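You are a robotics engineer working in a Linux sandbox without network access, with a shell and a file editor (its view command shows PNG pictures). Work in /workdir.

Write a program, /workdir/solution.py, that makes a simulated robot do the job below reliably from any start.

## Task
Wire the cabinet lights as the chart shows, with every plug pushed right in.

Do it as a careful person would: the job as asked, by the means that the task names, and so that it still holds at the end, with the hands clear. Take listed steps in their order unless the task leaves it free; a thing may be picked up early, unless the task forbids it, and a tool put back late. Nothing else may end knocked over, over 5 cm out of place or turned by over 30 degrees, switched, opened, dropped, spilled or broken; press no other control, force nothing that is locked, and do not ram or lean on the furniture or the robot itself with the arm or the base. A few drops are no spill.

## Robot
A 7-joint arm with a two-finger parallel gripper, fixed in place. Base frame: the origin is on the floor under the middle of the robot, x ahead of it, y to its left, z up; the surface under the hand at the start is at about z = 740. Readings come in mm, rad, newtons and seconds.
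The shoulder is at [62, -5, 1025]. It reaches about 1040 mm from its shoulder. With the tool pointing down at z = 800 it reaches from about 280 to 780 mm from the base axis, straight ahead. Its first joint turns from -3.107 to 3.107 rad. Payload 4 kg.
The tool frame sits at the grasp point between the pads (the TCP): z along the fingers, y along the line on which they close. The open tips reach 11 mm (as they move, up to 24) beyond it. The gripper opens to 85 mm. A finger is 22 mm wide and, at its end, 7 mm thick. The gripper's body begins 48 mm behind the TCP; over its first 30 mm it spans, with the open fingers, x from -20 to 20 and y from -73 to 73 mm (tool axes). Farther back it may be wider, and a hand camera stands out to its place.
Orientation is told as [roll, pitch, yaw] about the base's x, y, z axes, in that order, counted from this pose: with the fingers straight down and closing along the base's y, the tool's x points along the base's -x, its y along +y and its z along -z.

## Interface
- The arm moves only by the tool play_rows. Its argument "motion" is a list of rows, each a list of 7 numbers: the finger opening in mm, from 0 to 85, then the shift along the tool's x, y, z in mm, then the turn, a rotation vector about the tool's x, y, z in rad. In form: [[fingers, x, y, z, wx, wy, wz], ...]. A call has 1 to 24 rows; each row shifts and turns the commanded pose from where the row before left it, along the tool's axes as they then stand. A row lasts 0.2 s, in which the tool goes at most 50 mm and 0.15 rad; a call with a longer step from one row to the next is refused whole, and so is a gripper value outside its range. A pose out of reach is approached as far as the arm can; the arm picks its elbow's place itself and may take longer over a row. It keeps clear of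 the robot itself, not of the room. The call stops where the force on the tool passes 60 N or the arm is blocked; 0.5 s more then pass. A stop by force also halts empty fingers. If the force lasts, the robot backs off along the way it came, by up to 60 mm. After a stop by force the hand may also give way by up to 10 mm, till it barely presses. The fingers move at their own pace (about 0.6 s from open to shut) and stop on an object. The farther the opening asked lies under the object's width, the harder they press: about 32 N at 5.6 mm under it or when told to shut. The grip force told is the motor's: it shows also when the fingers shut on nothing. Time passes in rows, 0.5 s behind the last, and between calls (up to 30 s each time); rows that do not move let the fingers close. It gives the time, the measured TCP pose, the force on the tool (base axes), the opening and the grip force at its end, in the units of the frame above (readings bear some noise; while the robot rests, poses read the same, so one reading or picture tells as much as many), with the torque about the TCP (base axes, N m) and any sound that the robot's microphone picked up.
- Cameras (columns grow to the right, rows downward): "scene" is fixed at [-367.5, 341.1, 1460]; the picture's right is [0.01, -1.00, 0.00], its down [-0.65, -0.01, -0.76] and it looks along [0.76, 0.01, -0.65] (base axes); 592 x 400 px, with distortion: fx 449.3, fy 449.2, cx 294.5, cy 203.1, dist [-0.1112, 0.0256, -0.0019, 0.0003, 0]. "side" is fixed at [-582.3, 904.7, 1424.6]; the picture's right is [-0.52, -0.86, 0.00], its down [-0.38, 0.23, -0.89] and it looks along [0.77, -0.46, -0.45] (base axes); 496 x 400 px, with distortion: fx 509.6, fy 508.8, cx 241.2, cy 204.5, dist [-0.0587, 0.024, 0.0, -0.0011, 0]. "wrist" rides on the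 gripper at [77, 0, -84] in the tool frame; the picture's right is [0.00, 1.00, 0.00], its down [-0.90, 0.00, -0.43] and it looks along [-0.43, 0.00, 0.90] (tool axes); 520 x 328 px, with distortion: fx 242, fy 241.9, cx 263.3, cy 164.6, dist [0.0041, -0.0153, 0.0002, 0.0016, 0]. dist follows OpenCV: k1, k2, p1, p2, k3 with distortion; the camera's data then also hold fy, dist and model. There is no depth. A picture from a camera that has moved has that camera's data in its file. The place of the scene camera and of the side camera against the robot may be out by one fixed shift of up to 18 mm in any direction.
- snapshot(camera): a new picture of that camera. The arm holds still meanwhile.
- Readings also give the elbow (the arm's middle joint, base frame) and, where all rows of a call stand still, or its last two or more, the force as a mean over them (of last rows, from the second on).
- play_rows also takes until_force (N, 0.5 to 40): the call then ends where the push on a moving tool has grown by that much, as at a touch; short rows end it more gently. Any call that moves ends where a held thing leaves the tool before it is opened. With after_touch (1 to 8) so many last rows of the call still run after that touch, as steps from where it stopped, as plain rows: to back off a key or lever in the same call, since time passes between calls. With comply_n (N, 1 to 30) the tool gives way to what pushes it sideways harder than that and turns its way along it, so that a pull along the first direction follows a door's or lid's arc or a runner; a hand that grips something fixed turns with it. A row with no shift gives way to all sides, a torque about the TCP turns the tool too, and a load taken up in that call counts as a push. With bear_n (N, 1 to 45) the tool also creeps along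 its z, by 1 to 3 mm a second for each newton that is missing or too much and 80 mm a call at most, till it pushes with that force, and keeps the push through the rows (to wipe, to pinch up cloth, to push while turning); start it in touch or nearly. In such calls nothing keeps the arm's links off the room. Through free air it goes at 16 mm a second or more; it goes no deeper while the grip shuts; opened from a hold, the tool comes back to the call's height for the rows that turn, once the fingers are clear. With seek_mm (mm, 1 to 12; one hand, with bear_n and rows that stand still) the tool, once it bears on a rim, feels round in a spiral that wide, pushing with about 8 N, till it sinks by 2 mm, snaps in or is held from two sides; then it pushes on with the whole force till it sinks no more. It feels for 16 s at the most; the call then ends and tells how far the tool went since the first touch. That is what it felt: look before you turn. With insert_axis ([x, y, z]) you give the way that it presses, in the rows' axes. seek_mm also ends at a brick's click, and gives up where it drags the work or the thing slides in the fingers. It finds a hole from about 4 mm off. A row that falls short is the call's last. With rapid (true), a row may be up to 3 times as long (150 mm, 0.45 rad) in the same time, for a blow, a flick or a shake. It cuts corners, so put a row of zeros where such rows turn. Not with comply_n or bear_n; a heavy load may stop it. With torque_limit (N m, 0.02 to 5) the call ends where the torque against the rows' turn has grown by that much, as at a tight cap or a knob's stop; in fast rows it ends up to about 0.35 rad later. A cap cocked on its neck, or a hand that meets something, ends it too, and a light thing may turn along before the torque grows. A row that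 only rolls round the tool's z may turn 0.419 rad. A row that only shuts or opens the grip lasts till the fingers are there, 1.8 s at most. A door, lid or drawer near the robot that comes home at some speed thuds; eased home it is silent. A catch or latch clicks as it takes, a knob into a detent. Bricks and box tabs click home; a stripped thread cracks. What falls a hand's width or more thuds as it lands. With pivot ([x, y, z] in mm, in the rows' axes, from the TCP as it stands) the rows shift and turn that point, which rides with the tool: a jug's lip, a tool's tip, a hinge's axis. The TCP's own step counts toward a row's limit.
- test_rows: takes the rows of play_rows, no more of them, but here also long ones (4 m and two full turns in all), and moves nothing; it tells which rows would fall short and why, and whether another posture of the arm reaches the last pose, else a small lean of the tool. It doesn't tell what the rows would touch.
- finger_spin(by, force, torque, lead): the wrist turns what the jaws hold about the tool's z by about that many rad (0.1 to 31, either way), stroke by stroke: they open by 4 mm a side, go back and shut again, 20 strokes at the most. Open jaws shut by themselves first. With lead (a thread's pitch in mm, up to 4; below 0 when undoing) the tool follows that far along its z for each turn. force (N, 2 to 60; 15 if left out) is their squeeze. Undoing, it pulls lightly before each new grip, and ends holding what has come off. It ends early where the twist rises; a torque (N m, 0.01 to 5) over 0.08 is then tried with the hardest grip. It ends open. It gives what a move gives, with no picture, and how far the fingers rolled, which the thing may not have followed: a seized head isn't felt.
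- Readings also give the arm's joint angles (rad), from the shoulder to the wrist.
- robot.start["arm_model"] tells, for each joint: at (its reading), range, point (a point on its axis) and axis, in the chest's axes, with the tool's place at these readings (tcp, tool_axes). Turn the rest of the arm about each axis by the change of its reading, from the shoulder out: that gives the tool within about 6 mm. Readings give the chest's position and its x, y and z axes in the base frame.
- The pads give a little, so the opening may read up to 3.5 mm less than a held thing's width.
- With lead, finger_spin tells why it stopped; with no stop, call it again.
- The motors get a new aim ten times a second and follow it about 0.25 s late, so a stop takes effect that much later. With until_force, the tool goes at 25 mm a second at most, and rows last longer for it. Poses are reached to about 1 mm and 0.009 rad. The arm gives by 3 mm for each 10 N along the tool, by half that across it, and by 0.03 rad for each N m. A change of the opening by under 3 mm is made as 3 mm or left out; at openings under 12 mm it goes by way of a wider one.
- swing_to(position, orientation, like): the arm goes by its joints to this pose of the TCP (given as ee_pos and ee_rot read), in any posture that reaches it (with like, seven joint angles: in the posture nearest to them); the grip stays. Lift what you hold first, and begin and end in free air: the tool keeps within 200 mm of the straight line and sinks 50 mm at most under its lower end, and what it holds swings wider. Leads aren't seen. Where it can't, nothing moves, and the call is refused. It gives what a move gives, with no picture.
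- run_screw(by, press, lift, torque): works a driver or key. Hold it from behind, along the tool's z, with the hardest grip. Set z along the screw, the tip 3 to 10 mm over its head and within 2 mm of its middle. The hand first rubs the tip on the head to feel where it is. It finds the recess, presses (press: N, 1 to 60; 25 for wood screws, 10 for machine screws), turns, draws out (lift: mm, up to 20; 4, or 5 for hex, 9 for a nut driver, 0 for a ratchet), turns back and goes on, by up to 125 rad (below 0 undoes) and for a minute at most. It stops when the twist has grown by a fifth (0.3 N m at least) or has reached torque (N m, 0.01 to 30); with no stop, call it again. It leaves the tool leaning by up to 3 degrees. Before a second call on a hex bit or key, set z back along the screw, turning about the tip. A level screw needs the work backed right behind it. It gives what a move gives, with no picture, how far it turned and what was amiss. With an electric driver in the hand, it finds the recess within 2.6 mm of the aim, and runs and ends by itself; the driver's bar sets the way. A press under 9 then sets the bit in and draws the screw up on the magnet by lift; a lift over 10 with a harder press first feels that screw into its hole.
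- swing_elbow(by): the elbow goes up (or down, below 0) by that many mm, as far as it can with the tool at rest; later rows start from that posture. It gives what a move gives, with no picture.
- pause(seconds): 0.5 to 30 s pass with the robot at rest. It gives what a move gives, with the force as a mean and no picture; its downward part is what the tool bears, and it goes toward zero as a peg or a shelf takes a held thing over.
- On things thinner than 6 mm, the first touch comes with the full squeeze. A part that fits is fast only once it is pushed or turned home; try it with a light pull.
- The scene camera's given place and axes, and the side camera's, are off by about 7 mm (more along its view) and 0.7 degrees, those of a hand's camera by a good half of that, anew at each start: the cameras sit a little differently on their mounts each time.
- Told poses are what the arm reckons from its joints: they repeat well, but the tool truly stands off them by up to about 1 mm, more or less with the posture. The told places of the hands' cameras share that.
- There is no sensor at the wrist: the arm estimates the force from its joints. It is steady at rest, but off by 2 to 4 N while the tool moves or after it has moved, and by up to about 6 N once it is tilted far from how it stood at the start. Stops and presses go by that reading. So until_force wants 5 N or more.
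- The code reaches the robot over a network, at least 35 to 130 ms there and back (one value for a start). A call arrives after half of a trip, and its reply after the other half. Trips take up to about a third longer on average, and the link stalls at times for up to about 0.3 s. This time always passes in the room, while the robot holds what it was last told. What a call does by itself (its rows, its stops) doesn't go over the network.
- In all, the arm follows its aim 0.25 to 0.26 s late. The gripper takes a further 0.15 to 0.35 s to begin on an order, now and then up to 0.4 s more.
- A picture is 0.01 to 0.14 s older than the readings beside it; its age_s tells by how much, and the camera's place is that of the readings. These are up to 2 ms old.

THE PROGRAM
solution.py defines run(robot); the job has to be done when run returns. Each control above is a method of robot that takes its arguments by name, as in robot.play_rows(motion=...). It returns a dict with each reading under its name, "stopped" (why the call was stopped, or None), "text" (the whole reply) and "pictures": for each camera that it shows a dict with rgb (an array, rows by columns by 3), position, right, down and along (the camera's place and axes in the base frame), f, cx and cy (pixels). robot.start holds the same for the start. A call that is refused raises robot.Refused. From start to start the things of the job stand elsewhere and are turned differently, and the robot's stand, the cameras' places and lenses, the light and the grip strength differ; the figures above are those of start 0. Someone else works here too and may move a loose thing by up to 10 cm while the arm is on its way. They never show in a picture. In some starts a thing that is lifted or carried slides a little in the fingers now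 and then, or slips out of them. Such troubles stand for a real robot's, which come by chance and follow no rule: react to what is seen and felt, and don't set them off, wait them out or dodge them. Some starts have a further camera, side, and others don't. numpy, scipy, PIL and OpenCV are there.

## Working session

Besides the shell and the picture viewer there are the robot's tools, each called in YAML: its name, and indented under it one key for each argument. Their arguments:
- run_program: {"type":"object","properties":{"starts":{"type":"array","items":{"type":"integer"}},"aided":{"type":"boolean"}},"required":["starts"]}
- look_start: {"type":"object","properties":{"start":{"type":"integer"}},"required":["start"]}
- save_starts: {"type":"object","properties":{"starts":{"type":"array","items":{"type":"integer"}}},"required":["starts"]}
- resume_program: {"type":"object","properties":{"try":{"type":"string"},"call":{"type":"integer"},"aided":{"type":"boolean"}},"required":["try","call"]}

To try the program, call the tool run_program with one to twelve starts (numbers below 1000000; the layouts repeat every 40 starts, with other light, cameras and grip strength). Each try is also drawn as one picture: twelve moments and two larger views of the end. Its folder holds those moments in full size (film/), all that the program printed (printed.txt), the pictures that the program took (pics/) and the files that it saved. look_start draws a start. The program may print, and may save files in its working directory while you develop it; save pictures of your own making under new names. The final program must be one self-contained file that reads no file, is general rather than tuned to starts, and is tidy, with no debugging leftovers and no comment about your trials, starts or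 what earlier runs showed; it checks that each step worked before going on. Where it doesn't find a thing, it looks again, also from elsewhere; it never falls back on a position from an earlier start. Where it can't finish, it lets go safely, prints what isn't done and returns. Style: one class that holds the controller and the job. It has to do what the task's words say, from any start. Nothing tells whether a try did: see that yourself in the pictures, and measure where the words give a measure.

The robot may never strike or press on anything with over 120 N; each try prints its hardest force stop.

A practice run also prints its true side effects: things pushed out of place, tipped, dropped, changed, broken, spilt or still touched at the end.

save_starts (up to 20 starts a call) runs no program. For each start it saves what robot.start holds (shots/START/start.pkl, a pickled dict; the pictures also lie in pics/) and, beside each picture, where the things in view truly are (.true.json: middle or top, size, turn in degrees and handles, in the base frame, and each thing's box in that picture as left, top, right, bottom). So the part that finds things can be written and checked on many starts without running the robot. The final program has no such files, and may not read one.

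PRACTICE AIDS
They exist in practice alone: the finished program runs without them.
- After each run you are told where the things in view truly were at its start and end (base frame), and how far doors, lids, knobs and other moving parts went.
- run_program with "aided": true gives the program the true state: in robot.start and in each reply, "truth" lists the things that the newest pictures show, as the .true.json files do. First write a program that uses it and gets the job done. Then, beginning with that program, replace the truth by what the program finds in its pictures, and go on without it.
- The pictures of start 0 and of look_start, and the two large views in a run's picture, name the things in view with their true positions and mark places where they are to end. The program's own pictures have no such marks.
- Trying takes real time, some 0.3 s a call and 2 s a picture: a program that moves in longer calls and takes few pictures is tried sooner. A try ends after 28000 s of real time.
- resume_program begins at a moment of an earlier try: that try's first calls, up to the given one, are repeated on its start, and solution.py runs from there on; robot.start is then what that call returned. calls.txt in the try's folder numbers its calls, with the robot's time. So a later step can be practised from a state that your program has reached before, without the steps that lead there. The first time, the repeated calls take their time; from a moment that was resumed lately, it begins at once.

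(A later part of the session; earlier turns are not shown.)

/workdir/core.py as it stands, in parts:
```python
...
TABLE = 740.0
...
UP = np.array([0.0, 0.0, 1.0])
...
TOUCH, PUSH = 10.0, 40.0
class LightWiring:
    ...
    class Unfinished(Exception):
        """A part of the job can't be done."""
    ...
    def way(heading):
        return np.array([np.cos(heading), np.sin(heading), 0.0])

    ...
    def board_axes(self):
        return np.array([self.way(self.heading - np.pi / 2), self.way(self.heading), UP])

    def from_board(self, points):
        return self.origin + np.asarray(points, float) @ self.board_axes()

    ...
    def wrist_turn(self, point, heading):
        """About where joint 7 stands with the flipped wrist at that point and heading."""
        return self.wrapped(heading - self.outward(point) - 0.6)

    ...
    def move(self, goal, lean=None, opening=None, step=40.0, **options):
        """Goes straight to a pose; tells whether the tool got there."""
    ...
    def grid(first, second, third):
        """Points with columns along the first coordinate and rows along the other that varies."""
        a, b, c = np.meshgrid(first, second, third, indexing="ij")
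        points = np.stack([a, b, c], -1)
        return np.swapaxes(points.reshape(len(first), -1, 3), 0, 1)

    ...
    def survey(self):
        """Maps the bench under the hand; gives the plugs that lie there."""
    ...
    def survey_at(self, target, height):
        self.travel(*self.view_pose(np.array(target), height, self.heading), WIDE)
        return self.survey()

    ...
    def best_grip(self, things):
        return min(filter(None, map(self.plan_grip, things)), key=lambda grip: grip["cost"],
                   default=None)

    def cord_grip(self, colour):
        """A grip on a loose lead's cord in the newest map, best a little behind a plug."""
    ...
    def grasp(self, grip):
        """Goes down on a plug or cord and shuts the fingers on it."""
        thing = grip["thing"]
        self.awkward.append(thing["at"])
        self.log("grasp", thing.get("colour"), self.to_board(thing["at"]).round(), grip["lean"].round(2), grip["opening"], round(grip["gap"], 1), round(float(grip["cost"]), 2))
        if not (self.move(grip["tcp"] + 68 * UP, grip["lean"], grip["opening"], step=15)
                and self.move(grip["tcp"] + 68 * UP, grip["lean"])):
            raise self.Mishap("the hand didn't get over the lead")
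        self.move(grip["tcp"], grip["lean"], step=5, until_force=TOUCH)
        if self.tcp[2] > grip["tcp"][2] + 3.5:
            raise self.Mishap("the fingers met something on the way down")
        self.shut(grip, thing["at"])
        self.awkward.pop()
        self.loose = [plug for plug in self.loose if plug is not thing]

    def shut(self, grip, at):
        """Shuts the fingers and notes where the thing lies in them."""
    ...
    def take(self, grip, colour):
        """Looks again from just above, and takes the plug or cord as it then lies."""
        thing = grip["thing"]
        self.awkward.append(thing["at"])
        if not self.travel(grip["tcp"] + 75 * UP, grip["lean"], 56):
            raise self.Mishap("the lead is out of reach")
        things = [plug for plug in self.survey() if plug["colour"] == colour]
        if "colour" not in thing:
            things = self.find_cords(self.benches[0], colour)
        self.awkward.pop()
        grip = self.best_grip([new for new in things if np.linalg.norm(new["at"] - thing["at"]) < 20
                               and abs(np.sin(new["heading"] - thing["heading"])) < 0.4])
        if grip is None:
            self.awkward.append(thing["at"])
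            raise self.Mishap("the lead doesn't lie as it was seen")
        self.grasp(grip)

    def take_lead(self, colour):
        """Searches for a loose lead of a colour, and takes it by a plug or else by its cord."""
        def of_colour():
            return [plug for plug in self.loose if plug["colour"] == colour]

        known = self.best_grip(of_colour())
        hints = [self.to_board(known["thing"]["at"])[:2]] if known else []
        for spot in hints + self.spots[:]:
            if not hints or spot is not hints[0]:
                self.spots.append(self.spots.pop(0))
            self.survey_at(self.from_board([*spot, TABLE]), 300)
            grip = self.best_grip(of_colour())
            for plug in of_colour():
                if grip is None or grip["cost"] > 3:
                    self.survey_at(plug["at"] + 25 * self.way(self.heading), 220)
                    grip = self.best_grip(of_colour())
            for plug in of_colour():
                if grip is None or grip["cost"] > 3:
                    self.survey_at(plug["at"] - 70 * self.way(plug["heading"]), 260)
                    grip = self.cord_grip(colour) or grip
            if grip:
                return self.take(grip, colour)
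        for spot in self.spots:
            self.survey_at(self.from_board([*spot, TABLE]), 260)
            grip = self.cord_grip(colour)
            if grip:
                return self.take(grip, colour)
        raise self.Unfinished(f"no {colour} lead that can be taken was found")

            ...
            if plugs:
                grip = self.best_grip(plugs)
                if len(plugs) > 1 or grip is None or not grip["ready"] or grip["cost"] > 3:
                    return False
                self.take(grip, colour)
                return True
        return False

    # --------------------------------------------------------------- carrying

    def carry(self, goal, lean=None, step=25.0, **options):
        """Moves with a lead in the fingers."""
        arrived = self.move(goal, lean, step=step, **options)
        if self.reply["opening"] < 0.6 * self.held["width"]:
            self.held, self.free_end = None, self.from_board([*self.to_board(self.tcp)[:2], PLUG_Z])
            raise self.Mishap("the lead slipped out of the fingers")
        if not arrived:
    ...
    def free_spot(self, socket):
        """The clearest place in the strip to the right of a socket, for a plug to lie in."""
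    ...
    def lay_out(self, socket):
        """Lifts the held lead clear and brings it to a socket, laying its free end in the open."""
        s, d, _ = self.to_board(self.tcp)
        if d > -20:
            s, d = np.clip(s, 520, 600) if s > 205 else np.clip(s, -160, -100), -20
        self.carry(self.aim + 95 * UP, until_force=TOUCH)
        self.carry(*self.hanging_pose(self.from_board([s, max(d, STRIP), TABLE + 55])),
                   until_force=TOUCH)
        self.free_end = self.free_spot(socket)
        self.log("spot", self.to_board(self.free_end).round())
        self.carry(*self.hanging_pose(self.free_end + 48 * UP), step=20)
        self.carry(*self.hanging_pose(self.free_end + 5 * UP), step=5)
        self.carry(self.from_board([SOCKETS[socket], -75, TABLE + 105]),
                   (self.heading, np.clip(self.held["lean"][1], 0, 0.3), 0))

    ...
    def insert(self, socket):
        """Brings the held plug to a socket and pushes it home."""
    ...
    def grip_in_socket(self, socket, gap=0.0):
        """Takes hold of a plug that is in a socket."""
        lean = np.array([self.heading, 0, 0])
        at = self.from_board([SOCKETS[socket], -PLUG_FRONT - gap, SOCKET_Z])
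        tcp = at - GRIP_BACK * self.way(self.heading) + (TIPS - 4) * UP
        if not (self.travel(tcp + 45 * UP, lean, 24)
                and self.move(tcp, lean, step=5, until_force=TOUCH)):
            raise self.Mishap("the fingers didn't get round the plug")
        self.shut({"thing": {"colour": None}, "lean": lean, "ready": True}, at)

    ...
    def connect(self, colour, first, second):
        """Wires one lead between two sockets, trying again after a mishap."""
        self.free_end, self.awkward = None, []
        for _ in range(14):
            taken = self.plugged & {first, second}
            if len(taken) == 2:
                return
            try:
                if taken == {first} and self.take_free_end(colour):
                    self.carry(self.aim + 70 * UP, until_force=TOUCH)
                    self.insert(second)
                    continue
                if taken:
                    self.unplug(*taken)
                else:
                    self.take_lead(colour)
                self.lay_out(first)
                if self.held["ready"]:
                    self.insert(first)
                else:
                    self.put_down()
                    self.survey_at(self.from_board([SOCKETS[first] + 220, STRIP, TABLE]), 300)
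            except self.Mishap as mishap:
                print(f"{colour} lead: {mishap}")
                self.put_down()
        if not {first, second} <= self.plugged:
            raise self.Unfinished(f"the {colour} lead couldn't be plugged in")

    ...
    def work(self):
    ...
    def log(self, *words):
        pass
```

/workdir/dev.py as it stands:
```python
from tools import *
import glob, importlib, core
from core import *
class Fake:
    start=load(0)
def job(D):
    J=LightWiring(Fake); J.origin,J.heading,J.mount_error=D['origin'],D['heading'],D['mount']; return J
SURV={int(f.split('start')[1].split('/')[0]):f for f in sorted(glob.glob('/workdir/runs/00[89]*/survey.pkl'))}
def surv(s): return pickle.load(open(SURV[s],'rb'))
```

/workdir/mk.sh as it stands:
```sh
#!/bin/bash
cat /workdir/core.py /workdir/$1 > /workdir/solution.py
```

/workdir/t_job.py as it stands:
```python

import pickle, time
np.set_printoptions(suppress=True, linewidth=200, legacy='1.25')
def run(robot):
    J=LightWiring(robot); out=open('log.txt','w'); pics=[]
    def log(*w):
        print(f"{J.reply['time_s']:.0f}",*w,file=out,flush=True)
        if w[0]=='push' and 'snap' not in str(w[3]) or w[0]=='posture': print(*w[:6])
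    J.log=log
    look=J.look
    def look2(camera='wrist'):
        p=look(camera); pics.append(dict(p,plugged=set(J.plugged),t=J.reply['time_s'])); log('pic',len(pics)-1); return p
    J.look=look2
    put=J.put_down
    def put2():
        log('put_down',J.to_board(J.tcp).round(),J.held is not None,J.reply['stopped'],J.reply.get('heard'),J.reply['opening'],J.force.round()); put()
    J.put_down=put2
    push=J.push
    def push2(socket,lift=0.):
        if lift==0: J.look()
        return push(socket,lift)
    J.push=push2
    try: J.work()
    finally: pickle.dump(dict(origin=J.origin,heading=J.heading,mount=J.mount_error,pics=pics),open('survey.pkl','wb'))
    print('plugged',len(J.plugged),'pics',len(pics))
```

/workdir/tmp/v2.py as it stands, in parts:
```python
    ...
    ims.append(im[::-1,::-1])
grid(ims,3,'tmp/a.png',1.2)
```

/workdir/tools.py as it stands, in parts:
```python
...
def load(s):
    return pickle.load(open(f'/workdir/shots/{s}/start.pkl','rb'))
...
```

```bash
cd /workdir
cat > tmp/d1.py <<'EOF'
import sys; sys.path.insert(0,'/workdir')
from dev import *
D=pickle.load(open('/workdir/runs/016_start0/survey.pkl','rb'));J=job(D)
p=[p for p in D['pics'] if 92<p['t']<95][0];J.plugged=p['plugged'];J.look=lambda:p
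P=J.survey();print(P);g=J.best_grip(P);print(g)
print(J.wrist_turn(P[0]['at'],P[0]['heading']))
EOF
python3 tmp/d1.py; grep -c . runs/016_start0/calls.txt; ls -la --time-style=full-iso runs/016_start0/pics | awk '{print $7,$9}' | grep png | sed -n '1p;8p;12p;20p;30p;37p'
```

```text
[{'at': array([335.74707721, 208.56528844, 747.        ]), 'heading': np.float64(6.17040665779976), 'score': np.float32(0.96200305), 'light': np.float32(-0.9029028), 'misfit': np.float64(0.018014626299259724), 'colour': 'black'}]
{'thing': {'at': array([335.74707721, 208.56528844, 747.        ]), 'heading': np.float64(6.17040665779976), 'score': np.float32(0.96200305), 'light': np.float32(-0.9029028), 'misfit': np.float64(0.018014626299259724), 'colour': 'black'}, 'tcp': array([331.77248831, 209.01544735, 767.        ]), 'lean': array([6.17040666, 0.        , 0.        ]), 'opening': 30, 'ready': np.True_, 'cost': np.float64(0.1306642088839251), 'gap': np.float64(36.584740894227394)}
-1.3603405829484316
288
00:00:00.000000000 000_scene.png
00:00:00.000000000 013_wrist.png
00:00:00.000000000 024_wrist.png
00:00:00.000000000 117_wrist.png
00:00:00.000000000 223_wrist.png
00:00:00.000000000 291_wrist.png
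```

```bash
cd /workdir && python3 - <<'EOF'
s=open('/workdir/core.py').read()
a=s.index('    def take_lead('); b=s.index('    # --------------------------------------------------------------- carrying')
s=s[:a]+'''    def choose_grip(self, colour, plugs):
        """The best grip on a lead of a colour, looking closer at the plugs if none is good."""
        plugs = [plug for plug in plugs if plug["colour"] == colour]
        grip = self.best_grip(plugs)
        for plug in plugs:
            if grip is None or grip["cost"] > 2.5:
                closer = self.survey_at(plug["at"] + 25 * self.way(self.heading), 220)
                grip = self.best_grip([new for new in closer if new["colour"] == colour]) or grip
        for plug in plugs:
            if grip is None or grip["cost"] > 2.5:
                self.survey_at(plug["at"] - 70 * self.way(plug["heading"]), 260)
                grip = self.cord_grip(colour) or grip
        return grip

    def take_lead(self, colour):
        """Searches for a loose lead of a colour, and takes it by a plug or else by its cord."""
        known = [plug for plug in self.loose if plug["colour"] == colour]
        while known:
            best = self.best_grip(known)
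            at = (best["thing"] if best else known[-1])["at"]
            known = [plug for plug in known if np.linalg.norm(plug["at"] - at) > 100]
            grip = self.choose_grip(colour, self.survey_at(at + 40 * self.way(self.heading), 280))
            if grip:
                return self.take(grip, colour)
        for by_cord in (False, True):
            for spot in self.spots[:]:
                self.spots.append(self.spots.pop(0))
                plugs = self.survey_at(self.from_board([*spot, TABLE]), 260 if by_cord else 300)
                grip = self.cord_grip(colour) if by_cord else self.choose_grip(colour, plugs)
                if grip:
                    return self.take(grip, colour)
        raise self.Unfinished(f"no {colour} lead that can be taken was found")

    def take_free_end(self, colour):
        """Takes the other plug of the half wired lead, if it lies plainly where expected."""
        if self.free_end is None:
            return False
        for shift in (0, 70, -70):
            plugs = self.survey_at(self.free_end + shift * self.board_axes()[0], 240)
            plugs = [plug for plug in plugs if plug["colour"] == colour and (
                colour != "white" or np.linalg.norm(plug["at"] - self.free_end) < 110)]
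            if plugs:
                grip = self.best_grip(plugs)
                if len(plugs) > 1 or grip is None or not grip["ready"] or grip["cost"] > 2.5:
                    return False
                self.take(grip, colour)
                return True
        return False

'''+s[b:]
s=s.replace('''                    self.carry(self.aim + 70 * UP, until_force=TOUCH)
''','''                    self.carry(self.aim + 70 * UP)
''')
s=s.replace('''        if not (self.move(grip["tcp"] + 68 * UP, grip["lean"], grip["opening"], step=15)
                and self.move(grip["tcp"] + 68 * UP, grip["lean"])):
            raise''','''        if not self.move(grip["tcp"] + 66 * UP, grip["lean"], grip["opening"], step=4):
            raise''')
s=s.replace('''        self.free_end = self.free_spot(socket)
''','''        self.loose = [plug for plug in self.loose if plug["colour"] != self.held["colour"]
                      or np.linalg.norm(plug["at"] - self.held["thing"]["at"]) > 55]
        self.free_end = self.free_spot(socket)
''')
s=s.replace('''        self.grasp(grip)

    def choose_grip''','''        self.grasp(dict(grip, colour=colour))

    def choose_grip''')
s=s.replace('''self.shut({"thing": {"colour": None}, "lean": lean, "ready": True}, at)''','''self.shut({"thing": {"colour": None, "at": at}, "colour": None, "lean": lean, "ready": True}, at)''')
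s=s.replace("for _ in range(14):","for _ in range(8):")
open('/workdir/core.py','w').write(s)
EOF
cat > lg.sh <<'EOF'
#!/bin/bash
# lg.sh START [pattern]
f=$(ls -d /workdir/runs/*_start$1 | tail -1)
grep -v " pic " $f/log.txt | grep -E "${2:-.}" | cut -c1-${3:-190}
EOF
chmod +x lg.sh; ./mk.sh t_job.py; python3 -c "import solution"
```

```text
(no output)
```

run_program:
  starts: [0,1,6,15,22,35]

```text
start 0: the program ran to its end; ended at 694 s after 319 calls; force stops 0; side effects: none; picture: runs/017_start0/film.png
truly, at the start (base frame, mm): black light lead middle [165.0, 384.0, 743.0]; black light plug middle [187.0, 499.0, 747.0], turned -22.0 degrees; black light plug middle [228.0, 482.0, 747.0], turned -22.0 degrees; grey light lead middle [638.0, 120.0, 743.0]; grey light plug middle [708.0, 213.0, 747.0], turned -48.0 degrees; grey light plug middle [737.0, 180.0, 747.0], turned -48.0 degrees; white light lead middle [185.0, 526.0, 743.0]; white light plug middle [264.0, 583.0, 747.0], turned -38.0 degrees; white light plug middle [299.0, 557.0, 747.0], turned -38.0 degrees; white light lead middle [638.0, 8.0, 743.0]; white light plug middle [700.0, 106.0, 747.0], turned -43.0 degrees; white light plug middle [732.0, 76.0, 747.0], turned -43.0 degrees; white light lead middle [777.0, -72.0, 743.0]; white light plug middle [827.0, 33.0, 747.0], turned -37.0 degrees; white light plug middle [863.0, 6.0, 747.0], turned -37.0 degrees; wiring chart middle [557.0, 614.0, 873.0], turned -46.0 degrees
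truly, at the end (base frame, mm): black light lead middle [168.0, 329.0, 762.0]; black light plug middle [230.0, 421.0, 789.0], turned -45.0 degrees; black light plug middle [266.0, 385.0, 789.0], turned -45.0 degrees; grey light lead middle [230.0, 266.0, 773.0]; grey light plug middle [322.0, 330.0, 789.0], turned 135.0 degrees; grey light plug middle [292.0, 360.0, 789.0], turned -45.0 degrees; white light lead middle [304.0, 210.0, 760.0]; white light plug middle [347.0, 304.0, 789.0], turned -45.0 degrees; white light plug middle [433.0, 219.0, 789.0], turned -45.0 degrees; white light lead middle [347.0, 154.0, 764.0]; white light plug middle [373.0, 279.0, 789.0], turned -45.0 degrees; white light plug middle [476.0, 176.0, 789.0], turned -45.0 degrees; white light lead middle [411.0, 86.0, 757.0]; white light plug middle [562.0, -23.0, 749.0], turned 75.0 degrees; white light plug middle [398.0, 254.0, 789.0], turned -45.0 degrees; wiring chart middle [557.0, 614.0, 873.0], turned -46.0 degrees
push light 3 0 None 4.9 [  0.7 -19.9  -2.9]
white lead: the plug didn't stay in
push light 3 0 None 3.8 [  1.1 -18.8  -4. ]
white lead: the plug didn't stay in
push light 3 0 None 5.3 [  0.8 -20.3  -2.5]
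white lead: the plug didn't stay in
Stopped: the white lead couldn't be plugged in
Not done: white lead from splitter 3 to light 3
plugged 9 pics 56

start 1: the program ran to its end; ended at 614 s after 262 calls; force stops 0; side effects: none; picture: runs/017_start1/film.png
truly, at the start (base frame, mm): black light lead middle [90.0, 699.0, 743.0]; black light plug middle [198.0, 742.0, 747.0], turned -79.0 degrees; black light plug middle [206.0, 698.0, 747.0], turned -79.0 degrees; grey light lead middle [449.0, 154.0, 742.0]; grey light plug middle [521.0, 245.0, 747.0], turned -49.0 degrees; grey light plug middle [550.0, 212.0, 747.0], turned -49.0 degrees; white light lead middle [-8.0, 790.0, 743.0]; white light plug middle [96.0, 843.0, 747.0], turned -74.0 degrees; white light plug middle [108.0, 801.0, 747.0], turned -74.0 degrees; white light lead middle [590.0, 260.0, 743.0]; white light plug middle [624.0, 370.0, 747.0], turned -60.0 degrees; white light plug middle [646.0, 332.0, 747.0], turned -60.0 degrees; white light lead middle [589.0, 151.0, 743.0]; white light plug middle [672.0, 234.0, 747.0], turned -56.0 degrees; white light plug middle [696.0, 197.0, 747.0], turned -56.0 degrees
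truly, at the end (base frame, mm): black light lead middle [138.0, 500.0, 771.0]; black light plug middle [231.0, 562.0, 789.0], turned 135.0 degrees; black light plug middle [195.0, 598.0, 789.0], turned -45.0 degrees; grey light lead middle [191.0, 448.0, 762.0]; grey light plug middle [257.0, 536.0, 789.0], turned -45.0 degrees; grey light plug middle [286.0, 507.0, 789.0], turned -45.0 degrees; white light lead middle [364.0, 297.0, 762.0]; white light plug middle [363.0, 430.0, 789.0], turned 135.0 degrees; white light plug middle [484.0, 309.0, 789.0], turned 138.0 degrees; white light lead middle [298.0, 357.0, 771.0]; white light plug middle [397.0, 396.0, 789.0], turned 135.0 degrees; white light plug middle [312.0, 481.0, 789.0], turned -45.0 degrees; white light lead middle [320.0, 325.0, 768.0]; white light plug middle [440.0, 353.0, 789.0], turned 135.0 degrees; white light plug middle [337.0, 456.0, 789.0], turned -45.0 degrees; wiring chart middle [570.0, 754.0, 873.0], turned -51.0 degrees
plugged 10 pics 47

start 6: the program ran to its end; ended at 457 s after 204 calls; force stops 0; side effects: none; picture: runs/017_start6/film.png
truly, at the start (base frame, mm): black light lead middle [241.0, 556.0, 743.0]; black light plug middle [318.0, 633.0, 747.0], turned -41.0 degrees; black light plug middle [351.0, 604.0, 747.0], turned -41.0 degrees; grey light lead middle [576.0, 178.0, 744.0]; grey light plug middle [651.0, 269.0, 747.0], turned -54.0 degrees; grey light plug middle [676.0, 233.0, 747.0], turned -54.0 degrees; white light lead middle [184.0, 597.0, 743.0]; white light plug middle [220.0, 708.0, 747.0], turned -29.0 degrees; white light plug middle [259.0, 687.0, 747.0], turned -29.0 degrees; white light lead middle [603.0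, 127.0, 743.0]; white light plug middle [707.0, 180.0, 747.0], turned -74.0 degrees; white light plug middle [719.0, 137.0, 747.0], turned -74.0 degrees; white light lead middle [622.0, -135.0, 743.0]; white light plug middle [637.0, -19.0, 747.0], turned -18.0 degrees; white light plug middle [678.0, -33.0, 747.0], turned -18.0 degrees
truly, at the end (base frame, mm): black light lead middle [121.0, 382.0, 763.0]; black light plug middle [195.0, 457.0, 789.0], turned -45.0 degrees; black light plug middle [231.0, 420.0, 789.0], turned -45.0 degrees; grey light lead middle [192.0, 304.0, 773.0]; grey light plug middle [286.0, 365.0, 789.0], turned 135.0 degrees; grey light plug middle [257.0, 395.0, 789.0], turned -45.0 degrees; white light lead middle [313.0, 189.0, 763.0]; white light plug middle [337.0, 314.0, 789.0], turned -45.0 degrees; white light plug middle [440.0, 211.0, 789.0], turned -45.0 degrees; white light lead middle [277.0, 223.0, 761.0]; white light plug middle [312.0, 340.0, 789.0], turned -45.0 degrees; white light plug middle [397.0, 254.0, 789.0], turned -45.0 degrees; white light lead middle [347.0, 157.0, 765.0]; white light plug middle [363.0, 289.0, 789.0], turned -45.0 degrees; white light plug middle [484.0, 168.0, 789.0], turned -45.0 degrees; wiring chart middle [662.0, 522.0, 873.0], turned -60.0 degrees
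solution.py:496: RuntimeWarning: overflow encountered in exp
  return local, outside, 1 / (1 + np.exp(outside / blur)) - cover
plugged 10 pics 40

start 15: the program ran to its end; ended at 448 s after 204 calls; force stops 0; side effects: none; picture: runs/017_start15/film.png
truly, at the start (base frame, mm): black light lead middle [191.0, 570.0, 743.0]; black light plug middle [250.0, 624.0, 747.0], turned -14.0 degrees; black light plug middle [293.0, 612.0, 747.0], turned -14.0 degrees; grey light lead middle [535.0, 202.0, 743.0]; grey light plug middle [579.0, 311.0, 747.0], turned -37.0 degrees; grey light plug middle [614.0, 285.0, 747.0], turned -37.0 degrees; white light lead middle [-39.0, 591.0, 743.0]; white light plug middle [42.0, 675.0, 747.0], turned -55.0 degrees; white light plug middle [67.0, 639.0, 747.0], turned -55.0 degrees; white light lead middle [638.0, 115.0, 744.0]; white light plug middle [703.0, 213.0, 747.0], turned -44.0 degrees; white light plug middle [733.0, 181.0, 747.0], turned -45.0 degrees; white light lead middle [711.0, 129.0, 743.0]; white light plug middle [805.0, 197.0, 747.0], turned -65.0 degrees; white light plug middle [824.0, 157.0, 747.0], turned -65.0 degrees
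truly, at the end (base frame, mm): black light lead middle [125.0, 404.0, 761.0]; black light plug middle [196.0, 456.0, 789.0], turned 135.0 degrees; black light plug middle [160.0, 492.0, 789.0], turned -45.0 degrees; grey light lead middle [157.0, 340.0, 773.0]; grey light plug middle [251.0, 401.0, 789.0], turned 135.0 degrees; grey light plug middle [221.0, 430.0, 789.0], turned -45.0 degrees; white light lead middle [248.0, 253.0, 768.0]; white light plug middle [362.0, 290.0, 789.0], turned 135.0 degrees; white light plug middle [276.0, 375.0, 789.0], turned -45.0 degrees; white light lead middle [283.0, 220.0, 762.0]; white light plug middle [302.0, 350.0, 789.0], turned -45.0 degrees; white light plug middle [405.0, 246.0, 789.0], turned -45.0 degrees; white light lead middle [312.0, 193.0, 764.0]; white light plug middle [327.0, 324.0, 789.0], turned -45.0 degrees; white light plug middle [448.0, 203.0, 789.0], turned -45.0 degrees; wiring chart middle [640.0, 496.0, 873.0], turned -53.0 degrees
plugged 10 pics 40

start 22: the program ran to its end; ended at 514 s after 228 calls; force stops 0; side effects: none; picture: runs/017_start22/film.png
truly, at the start (base frame, mm): black light lead middle [101.0, 456.0, 743.0]; black light plug middle [143.0, 564.0, 747.0], turned -32.0 degrees; black light plug middle [180.0, 541.0, 747.0], turned -32.0 degrees; grey light lead middle [450.0, 197.0, 743.0]; grey light plug middle [558.0, 240.0, 747.0], turned -79.0 degrees; grey light plug middle [567.0, 197.0, 747.0], turned -79.0 degrees; white light lead middle [93.0, 760.0, 743.0]; white light plug middle [178.0, 840.0, 747.0], turned -58.0 degrees; white light plug middle [202.0, 802.0, 747.0], turned -58.0 degrees; white light lead middle [535.0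, 93.0, 743.0]; white light plug middle [622.0, 170.0, 747.0], turned -59.0 degrees; white light plug middle [644.0, 133.0, 747.0], turned -59.0 degrees; white light lead middle [657.0, 105.0, 743.0]; white light plug middle [708.0, 212.0, 747.0], turned -60.0 degrees; white light plug middle [730.0, 174.0, 747.0], turned -60.0 degrees
truly, at the end (base frame, mm): black light lead middle [134.0, 434.0, 762.0]; black light plug middle [195.0, 527.0, 789.0], turned -45.0 degrees; black light plug middle [231.0, 491.0, 789.0], turned -45.0 degrees; grey light lead middle [195.0, 372.0, 773.0]; grey light plug middle [286.0, 436.0, 789.0], turned 135.0 degrees; grey light plug middle [257.0, 466.0, 789.0], turned -45.0 degrees; white light lead middle [367.0, 222.0, 761.0]; white light plug middle [363.0, 359.0, 789.0], turned 135.0 degrees; white light plug middle [484.0, 238.0, 789.0], turned 103.0 degrees; white light lead middle [315.0, 257.0, 762.0]; white light plug middle [337.0, 385.0, 789.0], turned -45.0 degrees; white light plug middle [440.0, 282.0, 789.0], turned -45.0 degrees; white light lead middle [309.0, 277.0, 764.0]; white light plug middle [312.0, 410.0, 789.0], turned -45.0 degrees; white light plug middle [397.0, 325.0, 789.0], turned -45.0 degrees; wiring chart middle [533.0, 571.0, 873.0], turned -52.0 degrees
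solution.py:496: RuntimeWarning: overflow encountered in exp
  return local, outside, 1 / (1 + np.exp(outside / blur)) - cover
plugged 10 pics 45

start 35: the program ran to its end; ended at 725 s after 323 calls; force stops 0; side effects: none; picture: runs/017_start35/film.png
truly, at the start (base frame, mm): black light lead middle [243.0, 656.0, 743.0]; black light plug middle [356.0, 693.0, 747.0], turned -81.0 degrees; black light plug middle [357.0, 649.0, 747.0], turned -78.0 degrees; grey light lead middle [597.0, 114.0, 743.0]; grey light plug middle [661.0, 212.0, 747.0], turned -44.0 degrees; grey light plug middle [692.0, 181.0, 747.0], turned -44.0 degrees; white light lead middle [187.0, 671.0, 744.0]; white light plug middle [244.0, 773.0, 747.0], turned -39.0 degrees; white light plug middle [276.0, 745.0, 747.0], turned -42.0 degrees; white light lead middle [839.0, 158.0, 743.0]; white light plug middle [907.0, 253.0, 747.0], turned -46.0 degrees; white light plug middle [937.0, 221.0, 747.0], turned -46.0 degrees; white light lead middle [899.0, 86.0, 743.0]; white light plug middle [963.0, 184.0, 747.0], turned -44.0 degrees; white light plug middle [995.0, 153.0, 747.0], turned -44.0 degrees
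truly, at the end (base frame, mm): black light lead middle [277.0, 431.0, 773.0]; black light plug middle [373.0, 491.0, 789.0], turned 135.0 degrees; black light plug middle [337.0, 527.0, 789.0], turned -45.0 degrees; grey light lead middle [338.0, 372.0, 761.0]; grey light plug middle [398.0, 466.0, 789.0], turned -45.0 degrees; grey light plug middle [428.0, 436.0, 789.0], turned -45.0 degrees; white light lead middle [428.0, 290.0, 773.0]; white light plug middle [538.0, 325.0, 790.0], turned 60.0 degrees; white light plug middle [453.0, 411.0, 789.0], turned -45.0 degrees; white light lead middle [465.0, 226.0, 756.0]; white light plug middle [601.0, 153.0, 749.0], turned 92.0 degrees; white light plug middle [479.0, 385.0, 789.0], turned -45.0 degrees; white light lead middle [899.0, 86.0, 743.0]; white light plug middle [963.0, 184.0, 747.0], turned -44.0 degrees; white light plug middle [995.0, 153.0, 747.0], turned -44.0 degrees; wiring chart middle [618.0, 675.0, 873.0], turned -53.0 degrees
grey lead: the lead couldn't be carried on (stopped in row 14: the force on the tool changed by as much as was asked; the commanded pose now lies on the row's line, as far along as the tool got)
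push light 2 0 None -6.6 [ -0.4  -8.4 -11.7]
white lead: the fingers didn't shut on the lead as expected
solution.py:496: RuntimeWarning: overflow encountered in exp
  return local, outside, 1 / (1 + np.exp(outside / blur)) - cover
push light 2 0 None -6.6 [  0.6  -8.4 -11.1]
white lead: the fingers didn't shut on the lead as expected
push light 2 0 None -0.2 [  1.  -14.8  -6.2]
white lead: the fingers didn't shut on the lead as expected
Stopped: the white lead couldn't be plugged in
Not done: white lead from splitter 2 to light 2
Not done: white lead from splitter 3 to light 3
plugged 7 pics 57
```

```bash
cd /workdir; ./lg.sh 0 . 150
```

```text
29 fit 22 [0.19 0.34 0.37] [240.851 431.397   0.783  -1.343   1.359   3.992  -0.001  -0.005   0.009]
29 fit 22 [0.19 0.34 0.37] [240.85  431.398   0.783  -1.348   1.356   3.992  -0.001  -0.005   0.009]
34 survey [-90. 115. 956.] [('w', -47.0, 129.0, 7, 0.99), ('w', -91.0, 124.0, 7, 0.98), ('b', -43.0, 27.0, 21, 0.93)]
36 survey [-43.  60. 876.] [('w', -91.0, 125.0, 8, 0.99), ('w', -47.0, 130.0, 8, 0.99), ('b', -43.0, 28.0, 23, 0.88), ('b', -84.0, 10.0, 24, 0.83)]
39 survey [-83.   7. 842.] [('b', -43.0, 27.0, 22, 0.96), ('b', -85.0, 10.0, 22, 0.94)]
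39 grasp black [-85.  10. 747.] [7.46 0.   0.  ] 30 5.7 0.73
46 shut 13.9 [-3.9  0.2 20.5] [-0.9  1.   0.9]
66 spot [240. -85. 747.]
83 push driver OUT 0 snap -2.4 [ -0.1 -12.6  -1.4] [-0. -1. -1.] 13.9 [ 0.7  0.8 -0.8  1.7 -2.5 -0.9 -1. ]
88 survey [240. -83. 896.] [('b', 229.0, -92.0, -53, 1.0)]
92 survey [225. -95. 842.] [('b', 230.0, -93.0, -53, 0.96)]
92 grasp black [230. -93. 747.] [6.13 0.   0.  ] 30 38.5 0.12
99 shut 13.9 [-3.6 -0.3 20.6] [0.4 1.6 0.4]
108 push sensor IN 0 snap -1.3 [  0.4 -13.7  -1. ] [ 1. -3.  0.] 13.9 [ 0.6  0.8 -0.8  1.8 -2.4 -0.9 -0.9]
115 survey [560. 114. 954.] [('g', 484.0, 177.0, -2, 0.98), ('w', 555.0, 96.0, 1, 0.98), ('g', 529.0, 174.0, -2, 0.98), ('w', 599.0, 97.0, 2, 0.97), (
118 survey [528. 170. 842.] [('g', 484.0, 177.0, -2, 0.98), ('w', 555.0, 96.0, 2, 0.97), ('g', 529.0, 175.0, -3, 0.97), ('w', 599.0, 97.0, 1, 0.96), (
118 grasp grey [529. 175. 747.] [0.72 0.   0.  ] 30 10.7 0.24
124 shut 13.9 [-3.4 -0.5 20. ] [ 0.   0.5 -0.4]
145 spot [327. -85. 747.]
161 push sensor OUT 0 snap -2.0 [  0.7 -13.   -1. ] [-0. -0. -1.] 13.9 [ 0.5  0.8 -0.8  1.8 -2.4 -0.9 -0.8]
166 survey [327. -82. 896.] [('g', 319.0, -89.0, -58, 0.98)]
170 survey [315. -91. 842.] [('g', 320.0, -90.0, -59, 0.94)]
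170 grasp grey [320. -90. 747.] [6.04 0.   0.  ] 30 34.4 0.19
177 shut 13.9 [-3.9 -0.1 20.1] [-0.4  0.9  1.1]
186 push splitter IN 0 snap -2.1 [  0.2 -12.9  -0.8] [ 0. -0.  0.] 13.9 [ 0.4  0.8 -0.8  1.9 -2.4 -0.9 -0.8]
192 survey [-91. 155. 936.] [('w', -46.0, 133.0, 5, 0.98), ('w', -91.0, 124.0, 6, 0.98)]
195 survey [-91. 121. 842.] [('w', -91.0, 124.0, 8, 0.99), ('w', -46.0, 134.0, 5, 0.98), ('w', -102.0, 273.0, 82, 0.87)]
195 grasp white [-91. 124. 747.] [0.92 0.   0.  ] 30 11.5 0.19
202 shut 13.9 [-4.1 -0.7 20.2] [0.1 1.  0.9]
222 spot [405. -85. 747.]
243 push splitter 1 0 snap -1.8 [  0.7 -13.2  -1.2] [-2. -2.  1.] 13.9 [ 0.3  0.8 -0.8  1.8 -2.5 -0.9 -0.6]
248 survey [406. -82. 895.] [('w', 356.0, -74.0, -31, 0.97)]
251 survey [355. -78. 842.] [('w', 357.0, -74.0, -33, 0.99)]
251 grasp white [357. -74. 747.] [6.5 0.  0. ] 30 31.6 0.08
257 shut 13.9 [-3.7 -0.7 19.9] [1.4 0.7 1.9]
267 push light 1 0 snap -2.7 [  0.8 -12.3  -1.9] [ -9. -35.   8.] 13.9 [ 0.1  0.8 -0.8  1.8 -2.4 -1.  -0.4]
273 survey [555. 124. 937.] [('w', 555.0, 96.0, 2, 0.98), ('w', 599.0, 97.0, 2, 0.98), ('w', 698.0, 133.0, 7, 0.95), ('w', 742.0, 140.0, 7, 0.9)]
276 survey [555.  92. 843.] [('w', 555.0, 96.0, 1, 0.99), ('w', 599.0, 97.0, 1, 0.97), ('w', 697.0, 134.0, 6, 0.91), ('w', 741.0, 140.0, 6, 0.86)]
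276 grasp white [555.  96. 747.] [7.09 0.   0.  ] 30 10.7 0.21
282 shut 13.9 [-3.9  0.  19.9] [0.4 1.3 0.3]
302 spot [441. -85. 747.]
318 push splitter 2 0 snap -2.9 [  0.2 -12.1  -1.6] [-10. -36.   9.] 13.9 [ 0.4  0.7 -0.6  1.8 -2.7 -0.9 -0.4]
324 survey [441. -83. 896.] [('w', 424.0, -82.0, -56, 0.97)]
328 survey [421. -84. 842.] [('w', 425.0, -82.0, -57, 0.98)]
328 grasp white [425. -82. 747.] [6.07 0.   0.  ] 30 27.8 0.12
335 shut 13.9 [-4.2  0.2 20.3] [0.1 0.4 0.1]
346 push light 2 0 snap -2.1 [ -0.2 -12.9  -0.7] [-1. -3.  1.] 13.9 [ 0.   0.8 -0.7  1.7 -2.5 -1.  -0.2]
351 survey [671. 124. 957.] [('w', 697.0, 134.0, 8, 0.97), ('w', 741.0, 140.0, 7, 0.96)]
355 survey [699. 121. 843.] [('w', 696.0, 135.0, 8, 0.99), ('w', 740.0, 141.0, 7, 0.97)]
355 grasp white [696. 135. 747.] [7.21 0.4  0.  ] 30 10.6 1.6
361 shut 13.9 [-4.8  0.2 24.7] [0.3 1.3 1.1]
381 spot [497. -85. 747.]
389 put_down [238. -75. 845.] True None None 13.9 [0. 0. 0.]
400 survey [ 457. -101.  956.] [('w', 478.0, -82.0, -57, 0.97)]
402 survey [478. -51. 936.] [('w', 477.0, -83.0, -57, 0.98), ('w', 232.0, -73.0, -23, 0.72)]
406 survey [474. -85. 841.] [('w', 478.0, -83.0, -59, 0.98)]
406 grasp white [478. -83. 747.] [6.04 0.   0.  ] 30 37.2 0.09
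412 shut 13.9 [-4.  -0.3 20.1] [-0.   1.2  0.9]
432 spot [537. -85. 747.]
448 push splitter 3 0 snap -2.0 [  0.6 -13.   -1.4] [-2. -3.  0.] 13.9 [ 0.2  0.8 -0.7  1.8 -2.5 -0.9 -0.5]
455 survey [536. -83. 896.] [('w', 510.0, -91.0, -49, 0.95)]
459 survey [507. -93. 841.] [('w', 512.0, -91.0, -53, 0.97)]
459 grasp white [512. -91. 747.] [6.15 0.   0.  ] 30 60.6 0.09
466 shut 13.9 [-3.8 -0.1 20.4] [ 0.1  1.  -0. ]
477 push light 3 0 None 4.9 [  0.7 -19.9  -2.9] [-1. -1. -0.] 13.9 [-0.1  0.9 -0.8  1.6 -2.4 -1.1 -0.1]
481 gap light 3 8.75 0.306 0.12 484
481 put_down [408.  10. 875.] False None None 85.1 [-2.  0. -0.]
483 survey [407. -48. 896.] [('w', 416.0, -20.0, -24, 0.93)]
490 shut 13.9 [-3.9  0.1 20.5] [-0.2  0.6  0.2]
511 spot [537. -85. 747.]
529 push splitter 3 0 snap -1.5 [  0.3 -13.5  -0.9] [-3. -2.  2.] 13.9 [ 0.2  0.8 -0.8  1.8 -2.4 -0.9 -0.5]
535 survey [538. -83. 896.] [('w', 509.0, -89.0, -43, 0.95)]
538 survey [505. -92. 842.] [('w', 511.0, -90.0, -46, 0.98)]
538 grasp white [511. -90. 747.] [6.26 0.   0.  ] 30 59.1 0.08
545 shut 13.9 [-3.7 -0.3 19.5] [-1.2  0.9  0.6]
555 push light 3 0 None 3.8 [  1.1 -18.8  -4. ] [-2. -0.  1.] 13.9 [-0.1  0.9 -0.8  1.6 -2.4 -1.1 -0.1]
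560 gap light 3 9.25 0.226 0.35 484
560 put_down [408.  10. 876.] False None None 85.1 [-1.  1.  1.]
561 survey [408. -47. 896.] [('w', 413.0, -20.0, -19, 0.96)]
568 shut 13.9 [-3.9 -0.2 19.3] [0.2 1.6 0.1]
589 spot [537. -85. 747.]
607 push splitter 3 0 snap -0.9 [  0.4 -14.1  -0.7] [-2. -3.  1.] 13.9 [ 0.1  0.8 -0.8  1.8 -2.4 -0.9 -0.6]
613 survey [536. -82. 896.] [('w', 545.0, -88.0, -55, 0.98)]
618 survey [541. -90. 842.] [('w', 546.0, -88.0, -58, 0.99)]
618 grasp white [546. -88. 747.] [6.05 0.   0.  ] 30 77.3 0.06
624 shut 13.9 [-3.5  0.  20.7] [-0.1  1.4 -0.2]
636 push light 3 0 None 5.3 [  0.8 -20.3  -2.5] [-1. -1.  0.] 13.9 [-0.2  0.9 -0.8  1.6 -2.4 -1.1 -0.1]
640 gap light 3 9.5 0.207 0.38 491
640 put_down [408.  11. 876.] False None None 85.1 [-1.  1. -1.]
642 survey [408. -48. 895.] [('w', 412.0, -20.0, -19, 0.94)]
649 shut 13.9 [-3.9  0.3 19.7] [-0.3  1.9  0.2]
670 spot [537. -85. 747.]
688 push splitter 3 0 snap -1.1 [ -0.2 -13.9  -0.8] [-3. -3.  1.] 13.9 [ 0.1  0.8 -0.9  1.8 -2.3 -1.  -0.6]
691 put_down [237. -16. 843.] False None None 24.1 [-0.  1. -2.]
```

```bash
cd /workdir
cat > pv.py <<'EOF'
# pv.py START t1 t2 ... : pictures nearest those times, from the latest run of START (or RUN_startN)
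import sys
from dev import *
d=sys.argv[1]; d='runs/'+d if 'start' in d else sorted(glob.glob(f'runs/*_start{d}'))[-1]
D=pickle.load(open(d+'/survey.pkl','rb')); ims=[]
crop='c' in sys.argv
for t in [a for a in sys.argv[2:] if a!='c']:
    p=min(D['pics'],key=lambda p:abs(p['t']-float(t))); im=np.ascontiguousarray(p['rgb'][::-1,::-1])
    if crop: im=cv2.resize(im[10:200,185:335],None,fx=2.5,fy=2.5,interpolation=cv2.INTER_CUBIC)
    cv2.putText(im,f"{p['t']:.0f}",(5,im.shape[0]-6),0,.6,(255,0,0),2); ims.append(im)
grid(ims,5 if crop else 3,'tmp/a.png',1 if crop else 1.15)
EOF
for s in 1 6 15 22 35; do echo == $s; ./lg.sh $s "push (light|splitter 3)|gap .* (-?[2-9]|1\.[2-9])" 120; done; python3 pv.py 0 c 262 341 443 473 551 481 560 632 640 524
```

```text
== 1
272 push light 1 0 snap -3.4 [ -0.1 -11.6  -1.2] [ -8. -37.   7.] 14.1 [ 0.5  0.9 -0.7  1.4 -2.5 -1.1 -0.5]
352 push light 2 0 snap -3.4 [ -0.3 -11.6  -1.6] [ 0. -3. -1.] 14.1 [ 0.4  1.  -0.8  1.4 -2.5 -1.1 -0.5]
465 push splitter 3 0 snap -3.2 [ -0.4 -11.8  -1.4] [ 1. -3.  1.] 14.1 [ 0.6  0.9 -0.7  1.4 -2.5 -1.1 -0.6]
516 push splitter 3 0 snap -1.2 [ -0.  -13.8  -0.6] [ 0. -3.  1.] 14.1 [ 0.6  0.9 -0.8  1.4 -2.5 -1.1 -0.7]
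568 push splitter 3 0 snap -0.9 [  0.1 -14.1  -0.6] [ 0. -2.  0.] 14.1 [ 0.6  0.9 -0.8  1.4 -2.5 -1.1 -0.7]
599 push light 3 0 snap -3.6 [  0.1 -11.4  -1.3] [ -9. -34.   5.] 14.1 [ 0.2  1.  -0.9  1.4 -2.3 -1.2 -0.4]
606 gap sensor IN -2.25 0.011 1.0 457
606 gap driver OUT -2.75 0.018 1.0 453
606 gap sensor OUT -1.75 0.011 1.0 459
609 gap splitter 1 -1.25 0.009 1.0 461
609 gap splitter 3 -1.25 0.008 1.0 463
609 gap splitter IN -1.75 0.012 1.0 459
609 gap splitter 2 -1.5 0.006 1.0 433
611 gap light 3 -1.5 0.01 1.0 450
611 gap light 1 -1.25 0.01 1.0 464
611 gap light 2 -1.0 0.008 1.0 440
== 6
278 push light 1 0 snap -5.4 [ 0.  -9.6 -2.3] [-1. -3.  4.] 14.1 [ 0.2  0.8 -0.8  1.8 -2.4 -0.9 -0.5]
367 push light 2 0 snap -3.3 [ -0.7 -11.7  -1.8] [-12. -31.  10.] 14.1 [ 0.1  0.8 -0.7  1.7 -2.5 -1.  -0.3]
420 push splitter 3 0 snap -7.2 [-0.5 -7.8 -2.5] [-1. -3.  2.] 14.1 [ 0.3  0.8 -0.7  1.9 -2.5 -0.8 -0.6]
447 push light 3 0 snap -2.7 [ -0.4 -12.3  -1.3] [-10. -31.   7.] 14.1 [-0.1  0.9 -0.8  1.7 -2.4 -1.  -0.2]
452 gap driver OUT -1.5 0.023 0.99 470
452 gap sensor OUT -1.25 0.015 1.0 470
452 gap sensor IN -1.25 0.018 1.0 470
454 gap splitter 2 -1.25 0.01 1.0 466
454 gap splitter 1 -1.25 0.007 1.0 469
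454 gap splitter 3 -1.0 0.013 1.0 468
454 gap splitter IN -1.5 0.008 1.0 468
456 gap light 3 -1.5 0.014 1.0 466
456 gap light 2 -1.25 0.009 1.0 467
456 gap light 1 -1.5 0.018 1.0 467
== 15
277 push light 1 0 snap -2.4 [ -0.3 -12.6  -1.2] [-0. -4.  2.] 14.0 [ 0.3  0.8 -0.8  1.9 -2.5 -0.9 -0.6]
357 push light 2 0 snap -3.0 [ -0.6 -12.   -1.4] [-0. -1.  2.] 14.0 [ 0.1  0.8 -0.8  1.8 -2.4 -0.9 -0.5]
410 push splitter 3 0 snap -1.8 [  0.3 -13.2  -0.6] [ 1. -3.  3.] 14.0 [ 0.6  0.6 -0.5  2.2 -2.1 -0.3 -1.1]
437 push light 3 0 snap -3.3 [  0.2 -11.7  -1.6] [-10. -36.   9.] 14.0 [ 0.   0.8 -0.8  1.7 -2.4 -1.  -0.3]
443 gap driver OUT -2.25 0.054 0.99 430
443 gap sensor IN -2.0 0.013 1.0 429
443 gap sensor OUT -1.25 0.006 1.0 429
445 gap splitter 1 -1.25 0.008 1.0 453
445 gap splitter 2 -1.25 0.006 1.0 453
445 gap splitter IN -1.5 0.009 1.0 454
445 gap splitter 3 -1.25 0.008 1.0 451
446 gap light 2 -0.75 0.007 1.0 424
446 gap light 3 -1.5 0.01 1.0 447
446 gap light 1 -1.0 0.014 1.0 449
== 22
280 push light 1 0 snap -1.6 [  0.5 -13.4  -1. ] [ 1. -4.  4.] 13.9 [ 0.3  0.9 -0.8  1.7 -2.4 -1.  -0.6]
358 push light 2 0 snap -2.0 [  1.2 -13.   -1. ] [ -7. -36.   8.] 13.9 [ 0.3  0.8 -0.7  1.6 -2.5 -1.  -0.4]
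473 push splitter 3 0 snap -1.7 [  0.5 -13.3  -1. ] [ 2. -5.  2.] 13.9 [ 0.5  0.8 -0.6  1.7 -2.6 -0.9 -0.5]
502 push light 3 0 snap -1.5 [  1.3 -13.5  -1.3] [-10. -36.  10.] 13.9 [ 0.1  0.9 -0.9  1.6 -2.4 -1.1 -0.4]
509 gap sensor IN -2.0 0.015 1.0 460
509 gap sensor OUT -1.75 0.01 1.0 458
509 gap driver OUT -2.25 0.021 0.99 470
511 gap splitter 2 -1.25 0.009 1.0 465
511 gap splitter 3 -1.25 0.02 1.0 448
511 gap splitter IN -2.0 0.006 1.0 453
511 gap splitter 1 -1.5 0.016 1.0 478
512 gap light 2 -0.75 0.009 1.0 446
512 gap light 1 -1.25 0.017 1.0 479
512 gap light 3 -1.0 0.036 1.0 444
== 35
327 push light 1 0 snap -3.0 [  0.6 -12.   -0.6] [ -7. -32.   6.] 14.0 [ 0.3  1.1 -0.8  1.2 -2.4 -1.3 -0.3]
462 push light 2 0 None -6.6 [ -0.4  -8.4 -11.7] [ -4. -32.  -7.] 14.0 [ 0.2  1.1 -0.8  1.1 -2.4 -1.3 -0.2]
467 gap light 2 9.25 0.08 0.87 481
556 push light 2 0 None -6.6 [  0.6  -8.4 -11.1] [ -5. -31.  -6.] 14.0 [ 0.2  1.1 -0.9  1.1 -2.3 -1.3 -0.2]
562 gap light 2 9.75 0.059 0.8 499
651 push light 2 0 None -0.2 [  1.  -14.8  -6.2] [-1.  1.  0.] 14.0 [ 0.2  1.1 -0.9  1.1 -2.3 -1.4 -0.2]
656 gap light 2 9.25 0.14 0.71 481
```

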